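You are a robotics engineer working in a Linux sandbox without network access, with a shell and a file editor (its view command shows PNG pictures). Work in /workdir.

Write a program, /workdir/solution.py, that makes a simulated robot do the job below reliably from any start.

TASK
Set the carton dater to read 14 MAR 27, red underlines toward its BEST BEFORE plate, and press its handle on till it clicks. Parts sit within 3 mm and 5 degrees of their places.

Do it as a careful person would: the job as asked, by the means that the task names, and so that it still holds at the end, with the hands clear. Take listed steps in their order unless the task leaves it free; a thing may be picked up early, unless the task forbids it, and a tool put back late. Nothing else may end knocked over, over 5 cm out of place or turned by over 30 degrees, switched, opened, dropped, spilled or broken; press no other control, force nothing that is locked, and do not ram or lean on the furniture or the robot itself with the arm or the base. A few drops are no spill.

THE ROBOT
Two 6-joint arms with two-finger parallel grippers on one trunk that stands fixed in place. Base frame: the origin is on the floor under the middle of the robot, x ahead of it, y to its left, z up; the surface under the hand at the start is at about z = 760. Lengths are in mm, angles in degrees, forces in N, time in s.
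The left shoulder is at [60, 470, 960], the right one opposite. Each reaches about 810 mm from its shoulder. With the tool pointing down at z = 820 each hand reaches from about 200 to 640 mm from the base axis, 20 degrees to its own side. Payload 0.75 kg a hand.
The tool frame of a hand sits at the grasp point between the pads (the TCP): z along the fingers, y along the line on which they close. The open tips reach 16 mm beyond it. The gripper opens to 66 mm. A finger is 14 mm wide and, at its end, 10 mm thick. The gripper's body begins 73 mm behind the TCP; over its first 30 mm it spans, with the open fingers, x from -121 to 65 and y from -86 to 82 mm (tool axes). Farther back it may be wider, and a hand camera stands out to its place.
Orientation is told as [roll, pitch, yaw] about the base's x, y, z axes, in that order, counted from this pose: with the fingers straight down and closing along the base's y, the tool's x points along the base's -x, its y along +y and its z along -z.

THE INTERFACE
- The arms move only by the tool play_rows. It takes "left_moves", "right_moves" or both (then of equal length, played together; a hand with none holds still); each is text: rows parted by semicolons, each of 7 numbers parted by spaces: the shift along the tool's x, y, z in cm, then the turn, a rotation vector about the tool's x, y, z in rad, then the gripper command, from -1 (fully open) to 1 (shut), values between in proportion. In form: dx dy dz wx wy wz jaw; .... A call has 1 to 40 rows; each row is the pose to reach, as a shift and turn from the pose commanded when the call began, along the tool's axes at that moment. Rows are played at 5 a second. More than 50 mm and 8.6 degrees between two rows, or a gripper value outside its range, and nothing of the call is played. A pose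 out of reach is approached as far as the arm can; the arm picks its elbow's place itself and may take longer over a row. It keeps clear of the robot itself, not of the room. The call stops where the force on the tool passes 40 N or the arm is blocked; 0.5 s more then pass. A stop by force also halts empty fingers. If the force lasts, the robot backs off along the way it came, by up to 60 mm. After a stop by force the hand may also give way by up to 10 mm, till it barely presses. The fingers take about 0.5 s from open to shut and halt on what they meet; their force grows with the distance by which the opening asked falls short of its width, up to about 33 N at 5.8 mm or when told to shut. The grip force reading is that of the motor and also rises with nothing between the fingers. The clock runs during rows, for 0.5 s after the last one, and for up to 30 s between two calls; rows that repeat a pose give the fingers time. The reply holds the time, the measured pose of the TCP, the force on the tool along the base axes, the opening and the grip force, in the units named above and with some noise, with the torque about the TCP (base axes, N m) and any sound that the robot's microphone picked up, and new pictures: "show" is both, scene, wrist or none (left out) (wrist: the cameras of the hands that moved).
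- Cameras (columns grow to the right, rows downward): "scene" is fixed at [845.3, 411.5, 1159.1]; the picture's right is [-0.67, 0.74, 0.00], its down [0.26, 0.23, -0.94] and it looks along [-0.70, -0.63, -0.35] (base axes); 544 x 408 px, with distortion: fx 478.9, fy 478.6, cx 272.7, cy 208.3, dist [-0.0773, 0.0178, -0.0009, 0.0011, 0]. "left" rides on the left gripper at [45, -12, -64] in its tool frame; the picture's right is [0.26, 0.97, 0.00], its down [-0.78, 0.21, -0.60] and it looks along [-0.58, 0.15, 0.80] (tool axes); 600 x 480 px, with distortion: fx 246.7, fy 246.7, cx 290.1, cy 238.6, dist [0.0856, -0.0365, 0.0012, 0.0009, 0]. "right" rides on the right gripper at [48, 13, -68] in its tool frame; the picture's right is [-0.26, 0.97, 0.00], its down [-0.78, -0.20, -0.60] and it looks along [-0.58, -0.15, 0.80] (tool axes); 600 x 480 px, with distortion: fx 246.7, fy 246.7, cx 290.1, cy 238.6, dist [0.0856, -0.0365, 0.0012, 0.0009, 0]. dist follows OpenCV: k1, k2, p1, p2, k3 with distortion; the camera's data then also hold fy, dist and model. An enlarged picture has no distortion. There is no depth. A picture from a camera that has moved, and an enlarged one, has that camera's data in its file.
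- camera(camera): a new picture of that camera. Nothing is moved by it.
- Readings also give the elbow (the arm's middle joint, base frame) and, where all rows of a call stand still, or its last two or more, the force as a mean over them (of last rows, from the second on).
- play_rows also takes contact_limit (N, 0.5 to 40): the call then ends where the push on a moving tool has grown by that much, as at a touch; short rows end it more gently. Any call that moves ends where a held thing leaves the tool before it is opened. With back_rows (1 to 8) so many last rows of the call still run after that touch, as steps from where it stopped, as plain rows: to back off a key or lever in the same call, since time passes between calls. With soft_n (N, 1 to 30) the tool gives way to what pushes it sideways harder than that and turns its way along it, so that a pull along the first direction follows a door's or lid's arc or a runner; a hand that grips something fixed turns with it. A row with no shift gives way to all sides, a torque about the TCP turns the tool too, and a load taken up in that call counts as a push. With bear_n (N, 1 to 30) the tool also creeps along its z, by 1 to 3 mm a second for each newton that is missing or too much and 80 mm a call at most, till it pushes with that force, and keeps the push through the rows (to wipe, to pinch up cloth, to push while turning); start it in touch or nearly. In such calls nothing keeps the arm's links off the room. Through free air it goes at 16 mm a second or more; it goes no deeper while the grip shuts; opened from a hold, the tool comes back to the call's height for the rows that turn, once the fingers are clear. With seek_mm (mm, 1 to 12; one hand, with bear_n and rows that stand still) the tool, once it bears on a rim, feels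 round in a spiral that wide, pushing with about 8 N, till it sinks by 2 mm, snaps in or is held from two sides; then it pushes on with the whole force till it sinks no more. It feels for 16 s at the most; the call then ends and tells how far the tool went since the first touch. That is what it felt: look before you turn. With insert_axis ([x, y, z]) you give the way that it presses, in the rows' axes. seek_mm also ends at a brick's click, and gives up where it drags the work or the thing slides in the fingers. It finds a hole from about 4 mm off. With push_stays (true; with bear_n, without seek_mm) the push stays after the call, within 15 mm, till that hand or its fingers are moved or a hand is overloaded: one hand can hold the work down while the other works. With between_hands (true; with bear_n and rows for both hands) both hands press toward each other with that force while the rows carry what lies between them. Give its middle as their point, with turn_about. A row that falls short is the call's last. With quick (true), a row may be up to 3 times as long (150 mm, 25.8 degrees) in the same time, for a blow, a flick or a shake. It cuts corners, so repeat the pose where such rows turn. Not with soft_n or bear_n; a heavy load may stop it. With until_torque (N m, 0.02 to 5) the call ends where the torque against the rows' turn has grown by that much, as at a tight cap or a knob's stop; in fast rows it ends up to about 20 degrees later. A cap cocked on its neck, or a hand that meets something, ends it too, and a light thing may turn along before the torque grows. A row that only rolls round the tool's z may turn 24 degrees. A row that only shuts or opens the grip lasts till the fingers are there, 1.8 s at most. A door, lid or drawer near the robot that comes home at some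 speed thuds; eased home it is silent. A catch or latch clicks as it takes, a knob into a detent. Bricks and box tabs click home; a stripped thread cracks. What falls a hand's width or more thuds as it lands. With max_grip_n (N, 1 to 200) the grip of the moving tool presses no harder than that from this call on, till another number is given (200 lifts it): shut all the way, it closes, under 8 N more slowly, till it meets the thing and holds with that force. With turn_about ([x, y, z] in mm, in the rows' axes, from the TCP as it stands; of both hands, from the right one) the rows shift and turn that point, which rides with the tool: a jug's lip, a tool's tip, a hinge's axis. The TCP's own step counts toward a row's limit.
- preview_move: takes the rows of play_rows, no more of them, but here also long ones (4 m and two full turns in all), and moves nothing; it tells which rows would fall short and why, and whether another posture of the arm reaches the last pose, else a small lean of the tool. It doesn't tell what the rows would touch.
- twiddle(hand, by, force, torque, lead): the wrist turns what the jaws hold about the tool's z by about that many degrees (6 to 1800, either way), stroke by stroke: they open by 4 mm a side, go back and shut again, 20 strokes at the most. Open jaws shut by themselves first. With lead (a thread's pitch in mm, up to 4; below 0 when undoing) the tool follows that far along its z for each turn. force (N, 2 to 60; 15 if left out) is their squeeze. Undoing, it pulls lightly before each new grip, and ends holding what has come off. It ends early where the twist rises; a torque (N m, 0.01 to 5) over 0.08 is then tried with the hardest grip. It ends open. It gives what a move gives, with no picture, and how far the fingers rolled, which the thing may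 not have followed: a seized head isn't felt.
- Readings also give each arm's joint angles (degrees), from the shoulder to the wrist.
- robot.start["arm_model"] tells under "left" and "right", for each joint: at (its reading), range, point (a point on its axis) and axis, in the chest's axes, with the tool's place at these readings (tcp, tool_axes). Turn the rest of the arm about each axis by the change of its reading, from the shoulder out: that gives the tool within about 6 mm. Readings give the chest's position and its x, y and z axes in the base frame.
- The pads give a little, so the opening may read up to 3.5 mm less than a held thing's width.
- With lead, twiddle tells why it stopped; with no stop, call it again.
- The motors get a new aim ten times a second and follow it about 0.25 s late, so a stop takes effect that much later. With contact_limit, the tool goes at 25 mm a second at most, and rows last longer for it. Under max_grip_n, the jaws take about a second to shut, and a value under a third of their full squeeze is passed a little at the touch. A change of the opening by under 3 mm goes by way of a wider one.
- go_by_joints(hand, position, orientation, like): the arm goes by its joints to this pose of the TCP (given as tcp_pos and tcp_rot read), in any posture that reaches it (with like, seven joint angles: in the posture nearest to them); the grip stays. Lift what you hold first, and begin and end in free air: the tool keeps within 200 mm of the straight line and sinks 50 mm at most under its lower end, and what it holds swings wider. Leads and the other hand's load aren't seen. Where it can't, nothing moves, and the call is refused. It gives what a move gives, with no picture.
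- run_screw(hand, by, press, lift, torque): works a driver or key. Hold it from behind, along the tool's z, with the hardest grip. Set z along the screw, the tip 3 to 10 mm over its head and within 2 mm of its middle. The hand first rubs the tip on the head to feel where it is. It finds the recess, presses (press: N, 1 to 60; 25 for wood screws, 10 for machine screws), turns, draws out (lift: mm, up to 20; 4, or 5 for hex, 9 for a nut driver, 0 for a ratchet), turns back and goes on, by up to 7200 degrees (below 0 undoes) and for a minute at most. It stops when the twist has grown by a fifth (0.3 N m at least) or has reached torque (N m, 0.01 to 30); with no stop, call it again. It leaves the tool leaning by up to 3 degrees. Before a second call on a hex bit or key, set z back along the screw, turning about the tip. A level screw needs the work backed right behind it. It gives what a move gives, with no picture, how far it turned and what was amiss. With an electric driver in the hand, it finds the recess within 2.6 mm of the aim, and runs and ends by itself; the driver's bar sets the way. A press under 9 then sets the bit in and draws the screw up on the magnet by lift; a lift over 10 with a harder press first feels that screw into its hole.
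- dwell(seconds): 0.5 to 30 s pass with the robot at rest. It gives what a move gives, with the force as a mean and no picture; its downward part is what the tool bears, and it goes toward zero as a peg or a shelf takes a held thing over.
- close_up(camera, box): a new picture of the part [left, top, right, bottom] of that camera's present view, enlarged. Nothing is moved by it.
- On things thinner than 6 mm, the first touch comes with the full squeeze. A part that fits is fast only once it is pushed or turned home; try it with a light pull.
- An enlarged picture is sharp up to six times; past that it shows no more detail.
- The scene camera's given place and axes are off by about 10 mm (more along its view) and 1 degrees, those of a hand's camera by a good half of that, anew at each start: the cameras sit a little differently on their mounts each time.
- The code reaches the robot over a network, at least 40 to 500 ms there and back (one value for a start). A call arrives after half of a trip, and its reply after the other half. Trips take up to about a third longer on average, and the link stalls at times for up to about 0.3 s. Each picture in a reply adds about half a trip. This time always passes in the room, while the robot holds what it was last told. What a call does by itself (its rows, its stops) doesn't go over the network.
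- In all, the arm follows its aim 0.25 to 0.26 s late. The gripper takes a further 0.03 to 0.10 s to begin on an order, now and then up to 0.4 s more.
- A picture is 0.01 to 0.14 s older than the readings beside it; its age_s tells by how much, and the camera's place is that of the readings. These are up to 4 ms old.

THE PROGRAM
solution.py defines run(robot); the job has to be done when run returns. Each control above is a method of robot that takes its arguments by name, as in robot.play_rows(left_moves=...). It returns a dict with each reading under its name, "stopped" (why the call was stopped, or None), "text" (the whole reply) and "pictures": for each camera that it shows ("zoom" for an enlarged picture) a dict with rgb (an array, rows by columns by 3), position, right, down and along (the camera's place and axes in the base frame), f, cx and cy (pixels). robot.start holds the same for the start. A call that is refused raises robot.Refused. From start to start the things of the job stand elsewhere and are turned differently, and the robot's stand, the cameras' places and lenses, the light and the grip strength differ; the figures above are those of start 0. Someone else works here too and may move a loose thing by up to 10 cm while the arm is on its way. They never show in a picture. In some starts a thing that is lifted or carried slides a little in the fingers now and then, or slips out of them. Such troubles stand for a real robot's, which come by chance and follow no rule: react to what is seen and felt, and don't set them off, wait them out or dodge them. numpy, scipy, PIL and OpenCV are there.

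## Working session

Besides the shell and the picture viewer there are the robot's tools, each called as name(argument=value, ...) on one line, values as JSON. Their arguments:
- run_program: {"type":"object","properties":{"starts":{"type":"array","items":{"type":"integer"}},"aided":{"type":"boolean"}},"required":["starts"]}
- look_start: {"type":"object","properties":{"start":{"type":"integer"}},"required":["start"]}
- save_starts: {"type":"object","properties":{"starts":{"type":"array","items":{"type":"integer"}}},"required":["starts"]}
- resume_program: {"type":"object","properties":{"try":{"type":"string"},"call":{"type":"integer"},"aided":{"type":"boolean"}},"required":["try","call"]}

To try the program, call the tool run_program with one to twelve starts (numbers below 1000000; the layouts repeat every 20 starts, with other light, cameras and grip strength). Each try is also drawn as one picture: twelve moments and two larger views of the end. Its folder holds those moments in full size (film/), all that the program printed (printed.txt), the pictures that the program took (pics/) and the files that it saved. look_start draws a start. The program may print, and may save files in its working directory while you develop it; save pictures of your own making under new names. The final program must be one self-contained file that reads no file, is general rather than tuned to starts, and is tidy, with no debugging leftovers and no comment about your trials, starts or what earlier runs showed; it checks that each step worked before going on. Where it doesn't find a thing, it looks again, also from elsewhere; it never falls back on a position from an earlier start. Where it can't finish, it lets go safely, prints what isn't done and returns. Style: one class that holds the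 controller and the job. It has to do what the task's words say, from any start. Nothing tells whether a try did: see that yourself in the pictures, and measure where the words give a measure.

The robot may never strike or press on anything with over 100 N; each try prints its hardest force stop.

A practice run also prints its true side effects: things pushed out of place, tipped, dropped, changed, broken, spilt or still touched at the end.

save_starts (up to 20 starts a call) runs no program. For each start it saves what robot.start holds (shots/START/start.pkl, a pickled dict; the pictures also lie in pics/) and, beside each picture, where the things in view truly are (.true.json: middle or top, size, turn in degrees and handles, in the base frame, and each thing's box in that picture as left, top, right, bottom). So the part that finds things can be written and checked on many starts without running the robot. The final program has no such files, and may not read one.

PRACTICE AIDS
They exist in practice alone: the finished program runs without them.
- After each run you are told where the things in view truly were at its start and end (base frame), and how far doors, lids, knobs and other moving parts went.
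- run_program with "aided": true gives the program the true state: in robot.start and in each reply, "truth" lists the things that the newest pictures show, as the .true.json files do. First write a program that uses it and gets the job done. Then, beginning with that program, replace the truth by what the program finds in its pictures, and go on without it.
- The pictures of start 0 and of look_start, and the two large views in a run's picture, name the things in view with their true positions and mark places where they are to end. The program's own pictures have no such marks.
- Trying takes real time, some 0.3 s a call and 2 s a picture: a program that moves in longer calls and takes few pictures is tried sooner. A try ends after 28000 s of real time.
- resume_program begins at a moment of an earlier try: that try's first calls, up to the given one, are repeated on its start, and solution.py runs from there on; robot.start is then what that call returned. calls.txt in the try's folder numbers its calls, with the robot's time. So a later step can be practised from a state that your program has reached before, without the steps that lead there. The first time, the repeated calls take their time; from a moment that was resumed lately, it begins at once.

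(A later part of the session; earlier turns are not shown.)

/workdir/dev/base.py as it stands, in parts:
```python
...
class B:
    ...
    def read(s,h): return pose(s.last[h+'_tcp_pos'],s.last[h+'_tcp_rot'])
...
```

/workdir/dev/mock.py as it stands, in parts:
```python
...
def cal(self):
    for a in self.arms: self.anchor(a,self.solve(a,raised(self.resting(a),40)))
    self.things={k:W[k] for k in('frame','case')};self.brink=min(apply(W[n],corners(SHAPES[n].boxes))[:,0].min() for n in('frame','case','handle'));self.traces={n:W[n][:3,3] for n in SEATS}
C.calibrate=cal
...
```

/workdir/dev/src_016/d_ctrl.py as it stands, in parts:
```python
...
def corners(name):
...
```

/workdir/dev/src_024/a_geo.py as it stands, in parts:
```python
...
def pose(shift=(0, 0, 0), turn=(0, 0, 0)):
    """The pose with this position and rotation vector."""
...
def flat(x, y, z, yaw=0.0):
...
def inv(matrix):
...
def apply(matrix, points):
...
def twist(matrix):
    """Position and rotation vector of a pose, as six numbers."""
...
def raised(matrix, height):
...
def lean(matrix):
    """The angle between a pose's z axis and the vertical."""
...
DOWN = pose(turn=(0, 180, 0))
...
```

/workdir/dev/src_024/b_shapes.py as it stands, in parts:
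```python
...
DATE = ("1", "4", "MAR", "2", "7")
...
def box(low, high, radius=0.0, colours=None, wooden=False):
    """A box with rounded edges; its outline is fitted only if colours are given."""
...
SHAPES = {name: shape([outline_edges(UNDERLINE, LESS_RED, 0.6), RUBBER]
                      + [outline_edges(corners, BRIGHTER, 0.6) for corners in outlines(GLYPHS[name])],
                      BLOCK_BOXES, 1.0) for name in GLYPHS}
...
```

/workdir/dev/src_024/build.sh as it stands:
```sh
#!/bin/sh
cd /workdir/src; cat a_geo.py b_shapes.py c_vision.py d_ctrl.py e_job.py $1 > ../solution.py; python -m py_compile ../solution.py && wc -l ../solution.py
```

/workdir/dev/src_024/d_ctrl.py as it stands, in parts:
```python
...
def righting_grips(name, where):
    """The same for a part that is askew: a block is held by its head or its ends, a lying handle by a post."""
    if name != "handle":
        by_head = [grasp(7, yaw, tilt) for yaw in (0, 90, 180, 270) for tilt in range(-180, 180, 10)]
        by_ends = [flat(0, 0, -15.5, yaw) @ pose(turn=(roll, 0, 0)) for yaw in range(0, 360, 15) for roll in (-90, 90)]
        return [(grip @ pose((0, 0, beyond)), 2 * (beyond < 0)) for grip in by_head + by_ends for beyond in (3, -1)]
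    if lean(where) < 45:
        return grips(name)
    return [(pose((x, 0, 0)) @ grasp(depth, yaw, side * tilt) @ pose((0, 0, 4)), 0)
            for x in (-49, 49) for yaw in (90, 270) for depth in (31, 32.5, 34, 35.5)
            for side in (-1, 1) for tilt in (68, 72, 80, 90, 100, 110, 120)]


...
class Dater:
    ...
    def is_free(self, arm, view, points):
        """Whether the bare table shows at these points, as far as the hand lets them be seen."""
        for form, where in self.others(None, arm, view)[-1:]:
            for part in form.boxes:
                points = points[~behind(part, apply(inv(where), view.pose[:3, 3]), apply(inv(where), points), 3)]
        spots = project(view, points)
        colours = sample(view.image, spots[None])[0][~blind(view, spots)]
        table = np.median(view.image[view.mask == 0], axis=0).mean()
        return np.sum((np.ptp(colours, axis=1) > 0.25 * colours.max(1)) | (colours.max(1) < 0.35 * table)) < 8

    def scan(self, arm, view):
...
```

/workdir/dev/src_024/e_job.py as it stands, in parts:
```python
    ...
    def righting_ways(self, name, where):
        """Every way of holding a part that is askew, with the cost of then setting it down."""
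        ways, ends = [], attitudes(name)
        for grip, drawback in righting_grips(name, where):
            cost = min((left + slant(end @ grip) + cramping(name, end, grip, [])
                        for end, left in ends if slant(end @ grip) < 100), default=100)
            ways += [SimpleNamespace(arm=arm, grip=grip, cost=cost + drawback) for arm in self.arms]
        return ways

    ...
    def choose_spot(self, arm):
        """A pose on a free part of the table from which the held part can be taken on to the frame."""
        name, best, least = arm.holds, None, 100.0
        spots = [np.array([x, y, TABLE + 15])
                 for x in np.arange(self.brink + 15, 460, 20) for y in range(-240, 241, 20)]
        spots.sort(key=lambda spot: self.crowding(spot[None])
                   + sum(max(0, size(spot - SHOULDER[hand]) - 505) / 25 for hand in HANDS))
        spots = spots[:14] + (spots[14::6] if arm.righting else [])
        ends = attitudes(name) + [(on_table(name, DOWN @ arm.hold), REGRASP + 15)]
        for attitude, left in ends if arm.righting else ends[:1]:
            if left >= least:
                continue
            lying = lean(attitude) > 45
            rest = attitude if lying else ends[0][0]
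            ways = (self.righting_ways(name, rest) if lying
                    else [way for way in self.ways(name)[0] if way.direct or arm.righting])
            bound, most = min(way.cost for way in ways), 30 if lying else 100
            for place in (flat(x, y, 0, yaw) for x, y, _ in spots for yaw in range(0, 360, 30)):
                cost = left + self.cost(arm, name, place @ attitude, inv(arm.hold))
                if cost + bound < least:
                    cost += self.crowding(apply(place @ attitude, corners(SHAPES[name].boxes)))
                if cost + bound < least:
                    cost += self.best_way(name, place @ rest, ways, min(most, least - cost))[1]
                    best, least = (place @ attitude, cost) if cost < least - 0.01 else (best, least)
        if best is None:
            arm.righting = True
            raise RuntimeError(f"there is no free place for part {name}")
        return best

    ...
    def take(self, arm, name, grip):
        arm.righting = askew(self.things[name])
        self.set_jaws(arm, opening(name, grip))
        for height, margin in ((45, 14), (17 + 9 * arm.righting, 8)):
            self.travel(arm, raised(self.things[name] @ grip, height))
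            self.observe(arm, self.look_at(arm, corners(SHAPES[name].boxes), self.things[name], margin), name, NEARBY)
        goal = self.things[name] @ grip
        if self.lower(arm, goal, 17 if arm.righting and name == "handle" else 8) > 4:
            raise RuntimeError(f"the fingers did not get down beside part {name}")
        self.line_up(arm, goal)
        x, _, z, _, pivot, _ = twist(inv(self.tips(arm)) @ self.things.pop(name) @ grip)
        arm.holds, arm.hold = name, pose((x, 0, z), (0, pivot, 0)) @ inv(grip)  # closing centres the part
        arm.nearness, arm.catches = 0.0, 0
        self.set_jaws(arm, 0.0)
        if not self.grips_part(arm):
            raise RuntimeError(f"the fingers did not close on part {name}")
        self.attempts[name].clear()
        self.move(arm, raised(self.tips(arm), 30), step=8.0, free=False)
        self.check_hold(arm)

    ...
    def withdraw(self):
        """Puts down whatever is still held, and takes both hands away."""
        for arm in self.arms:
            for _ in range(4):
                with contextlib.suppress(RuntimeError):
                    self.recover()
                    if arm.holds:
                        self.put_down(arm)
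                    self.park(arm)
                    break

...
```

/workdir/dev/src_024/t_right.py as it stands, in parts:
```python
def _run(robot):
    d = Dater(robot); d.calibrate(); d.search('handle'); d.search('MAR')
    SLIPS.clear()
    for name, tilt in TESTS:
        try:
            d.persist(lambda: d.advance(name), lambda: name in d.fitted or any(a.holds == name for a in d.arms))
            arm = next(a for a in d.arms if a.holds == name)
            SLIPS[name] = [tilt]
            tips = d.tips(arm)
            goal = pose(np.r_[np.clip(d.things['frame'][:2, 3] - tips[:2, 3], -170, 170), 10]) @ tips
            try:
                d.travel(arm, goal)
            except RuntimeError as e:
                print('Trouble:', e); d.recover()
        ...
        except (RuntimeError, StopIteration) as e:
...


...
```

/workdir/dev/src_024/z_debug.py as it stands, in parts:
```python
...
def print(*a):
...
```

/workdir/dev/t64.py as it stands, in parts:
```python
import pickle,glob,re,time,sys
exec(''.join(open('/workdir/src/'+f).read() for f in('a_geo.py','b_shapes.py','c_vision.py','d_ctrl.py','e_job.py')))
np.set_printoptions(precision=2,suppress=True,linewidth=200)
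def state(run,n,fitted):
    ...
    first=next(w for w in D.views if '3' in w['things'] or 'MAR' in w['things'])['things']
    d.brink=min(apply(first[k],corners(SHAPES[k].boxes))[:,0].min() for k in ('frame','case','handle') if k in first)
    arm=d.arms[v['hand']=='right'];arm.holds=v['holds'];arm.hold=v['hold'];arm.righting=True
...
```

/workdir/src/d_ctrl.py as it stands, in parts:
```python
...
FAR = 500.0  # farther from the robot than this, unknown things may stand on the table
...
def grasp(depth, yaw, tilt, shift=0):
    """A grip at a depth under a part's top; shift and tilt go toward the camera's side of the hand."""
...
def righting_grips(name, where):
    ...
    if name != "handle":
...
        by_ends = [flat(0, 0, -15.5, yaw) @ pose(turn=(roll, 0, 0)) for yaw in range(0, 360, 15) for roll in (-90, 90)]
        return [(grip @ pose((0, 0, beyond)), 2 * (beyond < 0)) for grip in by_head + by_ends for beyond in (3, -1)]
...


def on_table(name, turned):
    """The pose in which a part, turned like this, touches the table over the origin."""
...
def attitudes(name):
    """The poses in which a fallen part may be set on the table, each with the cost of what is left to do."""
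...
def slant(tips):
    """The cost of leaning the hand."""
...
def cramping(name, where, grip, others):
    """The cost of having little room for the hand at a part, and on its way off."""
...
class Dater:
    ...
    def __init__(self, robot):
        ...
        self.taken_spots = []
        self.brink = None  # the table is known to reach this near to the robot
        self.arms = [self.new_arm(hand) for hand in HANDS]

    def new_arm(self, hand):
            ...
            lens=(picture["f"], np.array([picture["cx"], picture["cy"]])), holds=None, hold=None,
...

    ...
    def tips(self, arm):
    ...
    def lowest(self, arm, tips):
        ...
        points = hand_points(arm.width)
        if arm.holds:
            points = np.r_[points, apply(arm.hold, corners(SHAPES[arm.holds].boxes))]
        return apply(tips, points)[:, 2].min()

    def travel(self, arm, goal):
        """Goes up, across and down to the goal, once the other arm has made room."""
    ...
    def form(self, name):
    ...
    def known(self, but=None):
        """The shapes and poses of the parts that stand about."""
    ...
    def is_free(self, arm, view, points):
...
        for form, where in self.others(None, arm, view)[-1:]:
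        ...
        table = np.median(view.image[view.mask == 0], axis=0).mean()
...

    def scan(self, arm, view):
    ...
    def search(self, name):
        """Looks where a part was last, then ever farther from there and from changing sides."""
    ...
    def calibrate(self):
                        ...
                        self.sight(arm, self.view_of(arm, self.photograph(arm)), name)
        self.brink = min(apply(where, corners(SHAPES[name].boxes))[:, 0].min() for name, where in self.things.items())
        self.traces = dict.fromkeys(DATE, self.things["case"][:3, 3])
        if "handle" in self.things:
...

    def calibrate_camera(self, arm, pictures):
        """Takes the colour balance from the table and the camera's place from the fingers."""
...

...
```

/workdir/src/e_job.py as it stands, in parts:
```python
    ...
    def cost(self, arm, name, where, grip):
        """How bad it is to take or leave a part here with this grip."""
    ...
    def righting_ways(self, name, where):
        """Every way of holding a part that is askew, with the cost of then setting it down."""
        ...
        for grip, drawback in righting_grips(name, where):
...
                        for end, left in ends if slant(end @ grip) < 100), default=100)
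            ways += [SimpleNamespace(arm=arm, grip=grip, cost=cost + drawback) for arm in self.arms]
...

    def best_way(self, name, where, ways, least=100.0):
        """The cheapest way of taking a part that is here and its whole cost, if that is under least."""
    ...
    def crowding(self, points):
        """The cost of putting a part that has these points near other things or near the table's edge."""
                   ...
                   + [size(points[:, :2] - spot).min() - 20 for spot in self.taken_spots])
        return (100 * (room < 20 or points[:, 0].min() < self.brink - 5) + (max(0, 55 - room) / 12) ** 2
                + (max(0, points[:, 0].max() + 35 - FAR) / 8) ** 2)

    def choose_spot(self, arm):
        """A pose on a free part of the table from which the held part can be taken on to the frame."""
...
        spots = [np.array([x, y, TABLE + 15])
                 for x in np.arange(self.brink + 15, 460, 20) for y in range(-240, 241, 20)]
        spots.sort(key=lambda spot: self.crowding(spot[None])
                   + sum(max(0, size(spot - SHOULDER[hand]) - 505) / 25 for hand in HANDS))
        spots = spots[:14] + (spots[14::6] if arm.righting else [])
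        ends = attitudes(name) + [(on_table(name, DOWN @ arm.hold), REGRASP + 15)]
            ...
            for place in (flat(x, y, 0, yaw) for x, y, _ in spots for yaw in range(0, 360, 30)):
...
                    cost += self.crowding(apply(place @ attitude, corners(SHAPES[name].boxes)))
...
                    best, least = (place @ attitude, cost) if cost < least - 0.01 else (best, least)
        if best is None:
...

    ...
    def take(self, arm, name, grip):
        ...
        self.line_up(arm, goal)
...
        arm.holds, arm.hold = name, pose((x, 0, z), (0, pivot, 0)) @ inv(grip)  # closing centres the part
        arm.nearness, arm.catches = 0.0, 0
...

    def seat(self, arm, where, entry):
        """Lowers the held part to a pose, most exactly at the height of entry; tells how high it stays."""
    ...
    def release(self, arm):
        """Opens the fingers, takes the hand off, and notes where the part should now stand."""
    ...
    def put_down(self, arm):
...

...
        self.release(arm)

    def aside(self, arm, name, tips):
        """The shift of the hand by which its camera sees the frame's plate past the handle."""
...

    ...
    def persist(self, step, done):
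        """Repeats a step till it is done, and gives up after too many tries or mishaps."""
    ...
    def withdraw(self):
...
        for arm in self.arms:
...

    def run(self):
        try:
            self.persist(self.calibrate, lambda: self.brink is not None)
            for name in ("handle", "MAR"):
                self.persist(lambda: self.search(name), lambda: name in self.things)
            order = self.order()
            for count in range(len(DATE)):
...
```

```bash
cd /workdir/src; python - <<'E'
def sub(f,a,b,n=1):
    s=open(f).read(); assert s.count(a)==n,(f,a,s.count(a)); open(f,'w').write(s.replace(a,b))
sub('d_ctrl.py',"""        by_head = [grasp(7, yaw, tilt) for yaw in (0, 90, 180, 270) for tilt in range(-180, 180, 10)]
""","""        by_head = [grasp(7, yaw, tilt) for yaw in (0, 90, 180, 270) for tilt in (*range(-180, 180, 10), -45, -35, 55)]
""")
sub('d_ctrl.py',"""        return np.sum((np.ptp(colours, axis=1) > 0.25 * colours.max(1)) | (colours.max(1) < 0.35 * table)) < 8
""","""        return np.sum((np.ptp(colours, axis=1) > 0.25 * colours.max(1)) & (colours.max(1) > 0.35 * table)) < 8
""")
sub('d_ctrl.py','''"""Whether the bare table shows at these points, as far as the hand lets them be seen."""''',
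 '''"""Whether nothing coloured shows at these points of the table, as far as the hand lets them be seen."""''')
sub('d_ctrl.py',"""            nearness=0.0, catches=0, righting=False, stopped=False)""","""            origin=None, nearness=0.0, catches=0, righting=False, stopped=False)""")
sub('e_job.py',"""            cost = min((left + slant(end @ grip) + cramping(name, end, grip, [])
""","""            cost = min((left + slant(end @ grip) + 2 * cramping(name, end, grip, [])
""")
sub('e_job.py',"""        name, best, least = arm.holds, None, 100.0
""","""        name, best, least = arm.holds, None, 200.0 if arm.righting else 100.0
""")
sub('e_job.py',"""                cost = left + self.cost(arm, name, place @ attitude, inv(arm.hold))
                if cost + bound < least:
                    cost += self.crowding(apply(place @ attitude, corners(SHAPES[name].boxes)))
                if cost + bound < least:
                    cost += self.best_way(name, place @ rest, ways, min(most, least - cost))[1]
""","""                cost = self.cost(arm, name, place @ attitude, inv(arm.hold))
                if cost < min(100, least - left - bound):
                    cost += self.crowding(apply(place @ attitude, corners(SHAPES[name].boxes)))
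                if cost < min(100, least - left - bound):
                    cost += left + self.best_way(name, place @ rest, ways, min(most, least - left - cost))[1]
""")
sub('e_job.py',"""        x, _, z, _, pivot, _ = twist(inv(self.tips(arm)) @ self.things.pop(name) @ grip)
""","""        arm.origin = self.things.pop(name)
        x, _, z, _, pivot, _ = twist(inv(self.tips(arm)) @ arm.origin @ grip)
""")
sub('e_job.py',"""    def aside(self, arm, name, tips):""",'''    def put_back(self, arm):
        """Returns the held part to where it was taken."""
        self.travel(arm, raised(arm.origin, 20) @ inv(arm.hold))
        self.seat(arm, arm.origin, 9)
        self.release(arm)

    def aside(self, arm, name, tips):''')
sub('e_job.py','''        """Puts down whatever is still held, and takes both hands away."""''','''        """Puts back whatever is still held, and takes both hands away."""''')
sub('e_job.py',"""                    if arm.holds:
                        self.put_down(arm)
""","""                    if arm.holds:
                        self.put_back(arm)
""")
E
cd ../dev; cat > t65.py <<'E'
from t64 import *
for run,n,fitted in (('026_start19',92,['4','MAR']),('026_start18',119,['2','4']),('026_start13',157,DATE),('026_start13',191,DATE),('025_start7',165,DATE)):
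    d,arm=state(run,n,fitted);name=arm.holds
    t=time.time();w=d.choose_spot(arm);print(run,n,name,twist(w),'lean',round(lean(w)),'t',round(time.time()-t,1))
    arm.holds=None
    if lean(w)>45:
        w=pose(w[:3,3]*(1,1,0))@on_table(name,w)
        way,c=d.best_way(name,w,d.righting_ways(name,w));print('   next',c,way and (way.arm.hand,way.cost,twist(way.grip)))
d,arm=state('026_start19',90,['4','MAR']);w=d.things['2']
way,c=d.best_way('2',w,d.righting_ways('2',w));print('   next',c,way.arm.hand,way.cost,twist(way.grip))
for piv in (-3,0,3):
    way.arm.holds='2';way.arm.righting=True;way.arm.hold=inv(way.grip@pose(turn=(0,piv,0)));d.things.pop('2',None);s=d.choose_spot(way.arm);print(piv,twist(s),lean(s))
E
OMP_NUM_THREADS=1 python t65.py
```

```text
026_start19 92 2 [277.71 -20.   771.67 -83.23 -48.05 -95.75] lean 82 t 30.3
   next 10.006172839506174 ('left', np.float64(5.78086419753086), array([  -2.12,    0.  ,   -9.12,   -0.  , -135.  ,   -0.  ]))
026_start18 119 1 [ 282.43 -200.    772.53   -0.   -142.8   109.58] lean 105 t 20.6
   next 45.154320987654316 ('right', np.float64(45.07716049382716), array([  0.  ,   2.82,  -5.97, -54.34, -54.34, -77.6 ]))
026_start13 157 handle [ 384.4  -240.    769.73  -88.84  -51.29   43.81] lean 99 t 11.8
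   next 20.102171432420707 ('right', np.float64(12.679012345679022), array([-49.  ,   3.71, -35.5 , -85.15,  85.15,  57.43]))
026_start13 191 handle [ 384.4  -240.    769.73  -88.84  -51.29   43.81] lean 99 t 11.0
   next 20.102171432420707 ('right', np.float64(12.679012345679022), array([-49.  ,   3.71, -35.5 , -85.15,  85.15,  57.43]))
025_start7 165 handle [ 403.76 -220.    769.73    0.    136.87  116.9 ] lean 99 t 10.0
   next 22.694705289446823 ('right', np.float64(17.99546314806861), array([ 49.  ,  -3.8 , -35.24,  82.32,  82.32, -59.81]))
   next 20.662741987228777 left 11.716049382716054 [   0.87   -0.     -6.5  -155.88    0.     90.  ]
-3 [257.71  60.   791.71   5.24  -9.07  59.84] 10.000000000000012
0 [257.71 -20.   791.71   5.24  -9.07  59.84] 10.000000000000012
3 [257.71 -20.   791.71   5.24  -9.07  59.84] 10.000000000000012
```

```bash
cd /workdir/dev; cat > t66.py <<'E'
from t64 import *
for run,n,fitted in (('026_start13',157,DATE),('026_start13',158,DATE),('026_start13',179,DATE),('026_start13',180,DATE),('026_start13',186,DATE),('025_start12',232,DATE)):
    d,arm=state(run,n,fitted);name=arm.holds;g=inv(arm.hold);print(run,n,twist(g),'hand lean',lean(g@DOWN))
    for att,left in attitudes(name)[:5]:
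        if slant(att@g)>=100: print('  lean',round(lean(att)),'too slant',lean(att@g@DOWN));continue
        L=[]
        for x in np.arange(d.brink+15,460,20):
            for y in range(-240,241,20):
                for yaw in range(0,360,30):
                    p=flat(x,y,0,yaw)@att;k=d.crowding(apply(p,corners(SHAPES[name].boxes)))
                    if k<100:
                        c=d.cost(arm,name,p,g)
                        if c<100: L.append((c+k,c,x,y,yaw))
        print('  lean',round(lean(att)),left,'slant',round(slant(att@g),1),'bare',round(cramping(name,att,g,[]),1),len(L),np.array(sorted(L)[:1]))
W=d.righting_ways('handle',pose(turn=(99,0,0)))
for w in W[::2]:
    if w.cost<45 and w.grip[0,3]>0: print(round(w.cost,1),twist(w.grip),round(lean(w.grip@DOWN)))
E
OMP_NUM_THREADS=1 python t66.py
```

```text
026_start13 157 [ 49.     2.14 -36.14 -80.33  80.33  61.41] hand lean 74.79516165947427
  lean 0 too slant 74.79516165947427
  lean 6 too slant 68.79516165947429
  lean 6 too slant 80.79516165947429
  lean 12 3 slant 12.2 bare 7.1 1 [[  26.77   19.65  424.4  -240.    240.  ]]
  lean 12 too slant 86.79516165947429
026_start13 158 [ 48.81  -1.3  -38.49 -81.36  81.7   59.67] hand lean 72.9097394799831
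  lean 0 too slant 72.9097394799831
  lean 6 too slant 66.91014016937612
  lean 6 too slant 78.90936387548925
  lean 12 3 slant 11.5 bare 5.6 1 [[  24.46   17.34  424.4  -240.    240.  ]]
  lean 12 too slant 84.90900343510211
026_start13 179 [ 49.     3.91 -34.23 -80.81  80.81  61.03] hand lean 74.1218836352748
  lean 0 too slant 74.1218836352748
  lean 6 too slant 68.1218836352748
  lean 6 too slant 80.12188363527478
  lean 12 3 slant 11.9 bare 4.1 1 [[  23.45   16.33  424.4  -240.    240.  ]]
  lean 12 too slant 86.12188363527478
026_start13 180 [ 48.86   2.89 -34.83 -81.19  81.06  60.29] hand lean 73.55194379505963
  lean 0 too slant 73.55194379505963
  lean 6 too slant 67.55201881788099
  lean 6 too slant 79.55187328795641
  lean 12 3 slant 11.7 bare 3.7 1 [[  22.85   15.73  424.4  -240.    240.  ]]
  lean 12 too slant 85.55180546194204
026_start13 186 [ 49.     2.68 -35.58 -80.54  80.54  61.24] hand lean 74.49269428891758
  lean 0 too slant 74.49269428891758
  lean 6 too slant 68.49269428891758
  lean 6 too slant 80.49269428891758
  lean 12 3 slant 12.1 bare 5.9 1 [[  25.47   18.35  424.4  -240.    240.  ]]
  lean 12 too slant 86.49269428891758
025_start12 232 [ 49.12   2.07 -35.42 -80.86  80.2   61.25] hand lean 74.51046189277557
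  lean 0 too slant 74.51046189277557
  lean 6 too slant 68.51051451457583
  lean 6 too slant 80.51041224966492
  lean 12 3 slant 12.1 bare 5.7 103 [[ 17.77  17.77 344.4  -20.   270.  ]]
  lean 12 too slant 86.51036432076852
12.7 [ 49.     3.71 -32.5  -85.15  85.15  57.43] 68
15.0 [ 49.     3.8  -32.24 -82.32  82.32  59.81] 72
12.7 [ 49.     3.71 -34.   -85.15  85.15  57.43] 68
16.2 [ 49.     3.8  -33.74 -82.32  82.32  59.81] 72
12.7 [ 49.     3.71 -35.5  -85.15  85.15  57.43] 68
18.0 [ 49.     3.8  -35.24 -82.32  82.32  59.81] 72
12.7 [ 49.     3.71 -37.   -85.15  85.15  57.43] 68
20.3 [ 49.     3.8  -36.74 -82.32  82.32  59.81] 72
12.7 [ 49.    -3.71 -32.5   85.15  85.15 -57.43] 68
15.0 [ 49.    -3.8  -32.24  82.32  82.32 -59.81] 72
12.7 [ 49.    -3.71 -34.    85.15  85.15 -57.43] 68
16.2 [ 49.    -3.8  -33.74  82.32  82.32 -59.81] 72
12.7 [ 49.    -3.71 -35.5   85.15  85.15 -57.43] 68
18.0 [ 49.    -3.8  -35.24  82.32  82.32 -59.81] 72
12.7 [ 49.    -3.71 -37.    85.15  85.15 -57.43] 68
20.3 [ 49.    -3.8  -36.74  82.32  82.32 -59.81] 72
```

```bash
cd /workdir/src; python - <<'E'
def sub(f,a,b,n=1):
    s=open(f).read(); assert s.count(a)==n,(f,a,s.count(a)); open(f,'w').write(s.replace(a,b))
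sub('d_ctrl.py',"""        self.brink = None  # the table is known to reach this near to the robot
""","""        self.ground = None  # the table is known to reach as far as this box
""")
sub('d_ctrl.py',"""        self.brink = min(apply(where, corners(SHAPES[name].boxes))[:, 0].min() for name, where in self.things.items())
""","")
sub('d_ctrl.py',"""    def calibrate_camera(self, arm, pictures):""",'''    def survey(self):
        """Finds the handle and the blocks, and notes what stretch of the table the parts stand on."""
        for name in ("handle", "MAR"):
            if name not in self.things:
                self.search(name)
        points = np.vstack([apply(where, corners(form.boxes)) for form, where in self.known()])
        self.ground = box(points.min(0), (np.inf, points[:, 1].max(), np.inf))

    def calibrate_camera(self, arm, pictures):''')
sub('e_job.py',"""        return (100 * (room < 20 or points[:, 0].min() < self.brink - 5) + (max(0, 55 - room) / 12) ** 2
                + (max(0, points[:, 0].max() + 35 - FAR) / 8) ** 2)
""","""        overhang = np.maximum(self.ground.low - points, points - self.ground.high)[:, :2].max()
        return (100 * (room < 20 or overhang > 5) + (max(0, 55 - room) / 12) ** 2
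                + (max(0, points[:, 0].max() + 35 - FAR) / 8) ** 2)
""")
sub('e_job.py',"""                 for x in np.arange(self.brink + 15, 460, 20) for y in range(-240, 241, 20)]
""","""                 for x in np.arange(self.ground.low[0] + 15, 460, 20) for y in range(-440, 441, 20)]
        spots = [spot for spot in spots if self.crowding(spot[None]) < 100]
""")
sub('e_job.py',"spots[14::6]","spots[14::3]")
sub('e_job.py',"""            self.persist(self.calibrate, lambda: self.brink is not None)
            for name in ("handle", "MAR"):
                self.persist(lambda: self.search(name), lambda: name in self.things)
""","""            self.persist(self.calibrate, lambda: self.traces)
            self.persist(self.survey, lambda: self.ground)
""")
sub('t_right.py',"d.search('handle'); d.search('MAR')","d.survey()")
sub('../dev/mock.py',"self.brink=min(apply(W[n],corners(SHAPES[n].boxes))[:,0].min() for n in('frame','case','handle'));","")
sub('../dev/t64.py',"    d.brink=min(apply(first[k],corners(SHAPES[k].boxes))[:,0].min() for k in ('frame','case','handle') if k in first)",
"    first=next(w for w in D.views if w['holds'])['things'];P=np.vstack([apply(first[k],corners(SHAPES[k].boxes)) for k in first]);d.ground=box(P.min(0),(np.inf,P[:,1].max(),np.inf))")
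E
grep -n brink *.py; cd ../dev; OMP_NUM_THREADS=1 python t65.py; cd ..; src/build.sh; cd dev; for s in 0 1 6 12 18; do OMP_NUM_THREADS=1 python mock.py $s | tail -2; done
```

```text
026_start19 92 2 [277.71 -20.   771.67 -83.23 -48.05 -95.75] lean 82 t 46.3
   next 10.006172839506174 ('left', np.float64(5.78086419753086), array([  -2.12,    0.  ,   -9.12,   -0.  , -135.  ,   -0.  ]))
026_start18 119 1 [ 282.43 -200.    772.53   -0.   -142.8   109.58] lean 105 t 25.2
   next 45.154320987654316 ('right', np.float64(45.07716049382716), array([  0.  ,   2.82,  -5.97, -54.34, -54.34, -77.6 ]))
026_start13 157 handle [ 425.02 -320.    829.38   -0.    -18.82  179.01] lean 12 t 6.9
026_start13 191 handle [ 365.02 -280.    769.73  -75.86  -75.86   64.79] lean 99 t 10.0
   next 20.585550532911377 ('right', np.float64(12.679012345679022), array([ 49.  ,   3.71, -35.5 , -85.15,  85.15,  57.43]))
025_start7 165 handle [ 383.76 -300.    769.73   99.      0.      0.  ] lean 99 t 12.0
   next 20.12178207332235 ('right', np.float64(12.679012345679022), array([-49.  ,  -3.71, -35.5 ,  85.15,  85.15, -57.43]))
   next 20.662741987228777 left 11.716049382716054 [   0.87   -0.     -6.5  -155.88    0.     90.  ]
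-3 [257.71 320.   791.71   5.24  -9.07  59.84] 10.000000000000012
0 [257.71 -20.   791.71   5.24  -9.07  59.84] 10.000000000000012
3 [257.71 -20.   791.71   5.24  -9.07  59.84] 10.000000000000012
1557 ../solution.py
The dater reads 14 MAR 27 and its handle has clicked on.
calls 188 clock 290
The dater reads 14 MAR 27 and its handle has clicked on.
calls 166 clock 257
The dater reads 14 MAR 27 and its handle has clicked on.
calls 189 clock 281
The dater reads 14 MAR 27 and its handle has clicked on.
calls 132 clock 190
The dater reads 14 MAR 27 and its handle has clicked on.
calls 201 clock 314
```

```bash
cd /workdir; ls; ls src dev; wc -l src/*.py solution.py; cat src/build.sh
```

```text
__pycache__
dev
pics
runs
shots
solution.py
src
start0
dev:
a.png
b.png
base.py
blocks.pkl
cal.py
calib.pkl
geo1.py
geofit.py
glyphs.pkl
kin.py
lib.py
m_left.png
m_right.png
m_scene.png
mock.py
mont.py
o1.txt
o2.txt
plan.py
plan2.py
plate.pkl
plot.py
reach.py
sh.py
sheet.py
src_016
src_017
src_021
src_023
src_024
st.sh
t1.py
t10.py
t11.py
t12.py
t13.py
t14.py
t15.py
t16.py
t17.py
t18.py
t19.py
t2.py
t20.py
t21.py
t22.py
t23.py
t3.py
t30.py
t31.py
t32.py
t33.py
t34.py
t35.py
t36.py
t4.py
t40.py
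t41.py
t42.py
t43.py
t44.py
t45.py
t46.py
t47.py
t48.py
t49.py
t5.py
t50.py
t51.py
t52.py
t53.py
t54.py
t55.py
t56.py
t57.py
t58.py
t59.py
t6.py
t60.py
t61.py
t62.pkl
t62.py
t63.py
t64.py
t65.py
t66.py
t7.py
t8.py
t9.py
tops.pkl
tri.py
vis.py

src:
a_geo.py
b_shapes.py
build.sh
c_vision.py
d_ctrl.py
e_job.py
e_test.py
t_drop.py
t_fine.py
t_fric.py
t_review.py
t_right.py
t_slip.py
z_debug.py
   130 src/a_geo.py
   187 src/b_shapes.py
   292 src/c_vision.py
   623 src/d_ctrl.py
   325 src/e_job.py
    58 src/e_test.py
    44 src/t_drop.py
    53 src/t_fine.py
    24 src/t_fric.py
    13 src/t_review.py
    24 src/t_right.py
    47 src/t_slip.py
   112 src/z_debug.py
  1557 solution.py
  3489 total
#!/bin/sh
cd /workdir/src; cat a_geo.py b_shapes.py c_vision.py d_ctrl.py e_job.py $1 > ../solution.py; python -m py_compile ../solution.py && wc -l ../solution.py
```

```bash
cd /workdir; cat src/e_job.py
```

```text
    # ---------------------------------------------------------------------------- planning

    def cost(self, arm, name, where, grip):
        """How bad it is to take or leave a part here with this grip."""
        tips = where @ grip
        cost = slant(tips)
        if cost < 100:
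            cost += max(self.strain(arm, tips), self.strain(arm, raised(tips, 50)))
        if cost < 100:
            cost += cramping(name, where, grip, self.known(name))
        return cost

    def fitting_cost(self, arm, name, grip):
        return min(self.cost(arm, name, place, grip) for place in self.places(name))

    def ways(self, name):
        """Every way of holding a part, with the cost of getting it from there into its place."""
        ways = [SimpleNamespace(arm=arm, grip=grip, drawback=drawback, cost=self.fitting_cost(arm, name, grip))
                for arm in self.arms for grip, drawback in grips(name)]
        limit = min(way.cost + way.drawback for way in ways) + RELAY
        if limit > 100:
            raise RuntimeError(f"neither hand reaches the place of part {name}")
        for way in ways:
            way.direct = way.cost < limit
            way.cost = min(way.cost, limit) + way.drawback
        return ways, limit

    def righting_ways(self, name, where):
        """Every way of holding a part that is askew, with the cost of then setting it down."""
        ways, ends = [], attitudes(name)
        for grip, drawback in righting_grips(name, where):
            cost = min((left + slant(end @ grip) + 2 * cramping(name, end, grip, [])
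                        for end, left in ends if slant(end @ grip) < 100), default=100)
            ways += [SimpleNamespace(arm=arm, grip=grip, cost=cost + drawback) for arm in self.arms]
        return ways

    def best_way(self, name, where, ways, least=100.0):
        """The cheapest way of taking a part that is here and its whole cost, if that is under least."""
        best = None
        for way in sorted(ways, key=lambda way: way.cost):
            if way.cost < least:
                cost = way.cost + self.cost(way.arm, name, where, way.grip)
                best, least = (way, cost) if cost < least else (best, least)
        return best, least

    def crowding(self, points):
        """The cost of putting a part that has these points near other things or near the table's edge."""
        room = min([gap(points, *other) for other in self.known()]
                   + [size(points[:, :2] - spot).min() - 20 for spot in self.taken_spots])
        overhang = np.maximum(self.ground.low - points, points - self.ground.high)[:, :2].max()
        return (100 * (room < 20 or overhang > 5) + (max(0, 55 - room) / 12) ** 2
                + (max(0, points[:, 0].max() + 35 - FAR) / 8) ** 2)

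    def choose_spot(self, arm):
        """A pose on a free part of the table from which the held part can be taken on to the frame."""
        name, best, least = arm.holds, None, 200.0 if arm.righting else 100.0
        spots = [np.array([x, y, TABLE + 15])
                 for x in np.arange(self.ground.low[0] + 15, 460, 20) for y in range(-440, 441, 20)]
        spots = [spot for spot in spots if self.crowding(spot[None]) < 100]
        spots.sort(key=lambda spot: self.crowding(spot[None])
                   + sum(max(0, size(spot - SHOULDER[hand]) - 505) / 25 for hand in HANDS))
        spots = spots[:14] + (spots[14::3] if arm.righting else [])
        ends = attitudes(name) + [(on_table(name, DOWN @ arm.hold), REGRASP + 15)]
        for attitude, left in ends if arm.righting else ends[:1]:
            if left >= least:
                continue
            lying = lean(attitude) > 45
            rest = attitude if lying else ends[0][0]
            ways = (self.righting_ways(name, rest) if lying
                    else [way for way in self.ways(name)[0] if way.direct or arm.righting])
            bound, most = min(way.cost for way in ways), REGRASP if lying else 100
            for place in (flat(x, y, 0, yaw) for x, y, _ in spots for yaw in range(0, 360, 30)):
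                cost = self.cost(arm, name, place @ attitude, inv(arm.hold))
                if cost < min(100, least - left - bound):
                    cost += self.crowding(apply(place @ attitude, corners(SHAPES[name].boxes)))
                if cost < min(100, least - left - bound):
                    cost += left + self.best_way(name, place @ rest, ways, min(most, least - left - cost))[1]
                    best, least = (place @ attitude, cost) if cost < least - 0.01 else (best, least)
        if best is None:
            arm.righting = True
            raise RuntimeError(f"there is no free place for part {name}")
        return best

    def order(self):
        """The blocks in an order that leaves the camera a free view of each pocket."""
        way = min(self.ways("MAR")[0], key=lambda way: way.cost)
        return DATE if way.grip[0, 0] > 0 else DATE[::-1]

    # ---------------------------------------------------------------------------- handling

    def grips_part(self, arm):
        return abs(self.reply[arm.hand + "_grip_width"] + 1 - breadth(arm.holds, inv(arm.hold))) < 3

    def fetch(self, name):
        """Takes a part in the best way, avoiding those that have failed."""
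        where = self.things[name]
        ways = self.righting_ways(name, where) if askew(where) else self.ways(name)[0]
        for way in ways:
            way.cost += 4 * sum(abs(way.grip[:3, 1] @ axis) > 0.9 for axis in self.attempts[name]) ** 2
        way = self.best_way(name, where, ways)[0]
        self.attempts[name].append(way.grip[:3, 1] if way else np.zeros(3))
        if way is None:
            self.forget(name, where)
            self.search(name)
            raise RuntimeError(f"part {name} cannot be taken where it is")
        self.take(way.arm, name, way.grip)

    def take(self, arm, name, grip):
        arm.righting = askew(self.things[name])
        self.set_jaws(arm, opening(name, grip))
        for height, margin in ((45, 14), (17 + 9 * arm.righting, 8)):
            self.travel(arm, raised(self.things[name] @ grip, height))
            self.observe(arm, self.look_at(arm, corners(SHAPES[name].boxes), self.things[name], margin), name, NEARBY)
        goal = self.things[name] @ grip
        if self.lower(arm, goal, 17 if arm.righting and name == "handle" else 8) > 4:
            raise RuntimeError(f"the fingers did not get down beside part {name}")
        self.line_up(arm, goal)
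        arm.origin = self.things.pop(name)
        x, _, z, _, pivot, _ = twist(inv(self.tips(arm)) @ arm.origin @ grip)
        arm.holds, arm.hold = name, pose((x, 0, z), (0, pivot, 0)) @ inv(grip)  # closing centres the part
        arm.nearness, arm.catches = 0.0, 0
        self.set_jaws(arm, 0.0)
        if not self.grips_part(arm):
            raise RuntimeError(f"the fingers did not close on part {name}")
        self.attempts[name].clear()
        self.move(arm, raised(self.tips(arm), 30), step=8.0, free=False)
        self.check_hold(arm)

    def seat(self, arm, where, entry):
        """Lowers the held part to a pose, most exactly at the height of entry; tells how high it stays."""
        foot = apply(arm.hold, (0, 0, -SHAPES[arm.holds].height))
        return self.lower(arm, where @ inv(arm.hold), entry, foot, 3.5)

    def release(self, arm):
        """Opens the fingers, takes the hand off, and notes where the part should now stand."""
        name, where, grip = arm.holds, self.tips(arm) @ arm.hold, inv(arm.hold)
        arm.holds, self.things[name] = None, levelled(where)
        if arm.righting:
            arm.righting = False
            self.forget(name, where)
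        self.set_jaws(arm, opening(name, grip))
        self.move(arm, pose(way_off(name, where, grip)) @ self.tips(arm))

    def put_down(self, arm):
        name, where = arm.holds, self.choose_spot(arm)
        self.travel(arm, raised(where, 65) @ inv(arm.hold))
        self.check_hold(arm)
        if self.cost(arm, name, where, inv(arm.hold)) >= 100:
            raise RuntimeError(f"part {name} has slid too far for this place")
        area = offsets((84 if name == "handle" else 33, 3), (33, 3))[:, :3, 3]
        ground = apply(flat(*where[:2, 3], TABLE, heading(where)), area)
        if not self.is_free(arm, self.view_of(arm, self.photograph(arm, ground)), ground):
            self.taken_spots.append(where[:2, 3])
            raise RuntimeError("the place on the table is taken")
        self.move(arm, raised(where, 10) @ inv(arm.hold), step=20.0)
        if self.seat(arm, raised(where, -1.5), 1.5) > 6 and not arm.righting:
            self.taken_spots.append(where[:2, 3])
            raise RuntimeError(f"part {name} did not come down on the table")
        self.release(arm)

    def put_back(self, arm):
        """Returns the held part to where it was taken."""
        self.travel(arm, raised(arm.origin, 20) @ inv(arm.hold))
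        self.seat(arm, arm.origin, 9)
        self.release(arm)

    def aside(self, arm, name, tips):
        """The shift of the hand by which its camera sees the frame's plate past the handle."""
        across = self.things["frame"][:3, 1]
        offset = (self.eye(arm, tips) - tips)[:3, 3] @ across
        return pose(across * (name == "handle") * max(0, 14 + 1.5 * offset))

    def look_at_place(self, arm, name):
        """An enlarged view of a part's place and of the frame around it."""
        reach = 66 if name == "handle" else 42
        around = [(x, y, z) for x in (-reach, reach) for y in (-30, 18) for z in (0, HEAD)]
        return self.look_at(arm, around, self.things["frame"] @ pose((SEATS[name][0][0, 3], 0, 0)), 0)

    def insert(self, arm):
        name = arm.holds
        entry = PEG if name == "handle" else SHANK
        index = np.argmin([self.cost(arm, name, place, inv(arm.hold))
                           + size(self.aside(arm, name, place @ inv(arm.hold))[:3, 3]) / 10
                           for place in self.places(name)])

        def above(height):
            return raised(self.places(name)[index], entry + height) @ inv(arm.hold)

        shift = self.aside(arm, name, above(0))
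        self.travel(arm, shift @ above(26))
        self.check_hold(arm)
        self.observe(arm, self.look_at_place(arm, name), "frame", NEARBY)
        self.travel(arm, shift @ above(7))
        self.observe(arm, self.look_at_place(arm, name), "frame", CLOSE_BY)
        if size(shift[:3, 3]) > 2:
            self.move(arm, above(7))
        self.check_hold(arm)
        trial = pose(apply(flat(0, 0, 0, heading(above(0))), (*TRIALS[arm.catches % len(TRIALS)], 0)))
        short = self.seat(arm, trial @ self.places(name)[index], entry - 0.5)
        if short > entry - 4:
            arm.catches += 1
            arm.nearness = min(2.0, arm.nearness + max(0, short - entry - 0.4))
            raise RuntimeError(f"part {name} caught on the rim")
        if name == "handle":
            self.press(arm, above(-entry))
        self.release(arm)
        if size(shift[:3, 3]) > 2:
            self.move(arm, inv(shift) @ self.tips(arm))
        self.inspect(arm, name)

    def press(self, arm, goal):
        """Pushes down ever harder till the handle clicks."""
        for depth in (8, 14, 20, 26, 32):
            if not self.clicked:
                self.move(arm, raised(goal, -depth), step=5.0, free=False)
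        self.move(arm, self.tips(arm), free=False)
        if not self.clicked:
            raise RuntimeError("the handle did not click")

    def inspect(self, arm, name):
        """Checks that a part sits in its place, and if so counts it as fitted."""
        view = self.look_at(arm, corners(SHAPES[name].boxes), self.things[name], 8)
        fit = self.track(arm, view, name, self.things[name], NEARBY, (8, 8, 8, 2, 2, 8))
        if fit.score < 0.65:
            self.lose(name)
        self.things[name] = fit.pose
        self.observe(arm, self.look_at_place(arm, name), "frame", NEARBY)
        error = min((twist(inv(place) @ fit.pose) for place in self.places(name)), key=size)
        if size(error[:3]) > 2.2 or size(error[3:]) > 4:
            raise RuntimeError(f"part {name} does not sit in its place")
        del self.things[name]
        self.fitted.append(name)

    def review(self):
        """Looks again, from the side of the frame's plate, at the handle that has clicked."""
        self.things["handle"] = self.places("handle")[0]
        arm = self.watch(apply(self.things["frame"], (0, -45, 30)), 180)
        if arm is None:
            raise RuntimeError("neither camera gets a view of the frame")
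        self.inspect(arm, "handle")

    def recover(self):
        """After a mishap: lets go of what is not properly held, and lifts the hands clear."""
        for arm in self.arms:
            if arm.holds and not self.grips_part(arm):
                self.forget(arm.holds, self.tips(arm))
                width, arm.holds = opening(arm.holds, inv(arm.hold)), None
                self.set_jaws(arm, width)
            elif arm.holds and self.clicked:
                self.release(arm)
            arm.righting &= arm.holds is not None
            rise = (CARRY_HEIGHT if arm.holds else CLEAR_HEIGHT) - self.lowest(arm, self.tips(arm))
            if rise > 5:
                self.move(arm, raised(self.tips(arm), rise), free=False)
            if arm.stopped:
                self.anchor(arm, self.solve(arm, raised(self.tips(arm), 15)))

    def advance(self, name):
        """Takes the next step toward getting a part into its place."""
        holder = next((arm for arm in self.arms if arm.holds == name), None)
        if "frame" not in self.things:
            self.search("frame")
        elif self.clicked and not holder:
            self.review()
        elif holder:
            fits = self.fitting_cost(holder, name, inv(holder.hold)) < self.ways(name)[1] + 3
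            (self.insert if fits and not holder.righting else self.put_down)(holder)
        elif name not in self.things:
            self.search(name)
        else:
            self.fetch(name)

    def set_type(self, order):
        """Goes on with the block in hand or the next one; one that is hard to take waits for the others."""
        held = [arm.holds for arm in self.arms if arm.holds]
        waiting = [name for name in order if name not in self.fitted]
        waiting.sort(key=lambda name: len(self.attempts[name]) // 2)
        self.advance((held + waiting)[0])

    def persist(self, step, done):
        """Repeats a step till it is done, and gives up after too many tries or mishaps."""
        tries = mishaps = 0
        while not done():
            tries += 1
            if tries > 40 or mishaps > 11:
                raise RuntimeError("too much has gone wrong")
            try:
                step()
            except MISHAPS as mishap:
                print(f"Trouble: {mishap}")
                mishaps += 1
                with contextlib.suppress(*MISHAPS):
                    self.recover()

    def withdraw(self):
        """Puts back whatever is still held, and takes both hands away."""
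        for arm in self.arms:
            for _ in range(4):
                with contextlib.suppress(*MISHAPS):
                    self.recover()
                    if arm.holds:
                        self.put_back(arm)
                    self.park(arm)
                    break

    def run(self):
        try:
            self.persist(self.calibrate, lambda: self.traces)
            self.persist(self.survey, lambda: self.ground)
            order = self.order()
            for count in range(len(DATE)):
                self.persist(lambda: self.set_type(order), lambda: len(self.fitted) > count)
            self.persist(lambda: self.advance("handle"), lambda: "handle" in self.fitted)
        except MISHAPS as failure:
            print(f"Giving up: {failure}")
        self.withdraw()
        missing = [name for name in DATE + ("handle",) if name not in self.fitted]
        if missing:
            print(f"Not done: not seen to sit in the frame: {', '.join(missing)}.")
        else:
            print("The dater reads 14 MAR 27 and its handle has clicked on.")


def run(robot):
    Dater(robot).run()
```

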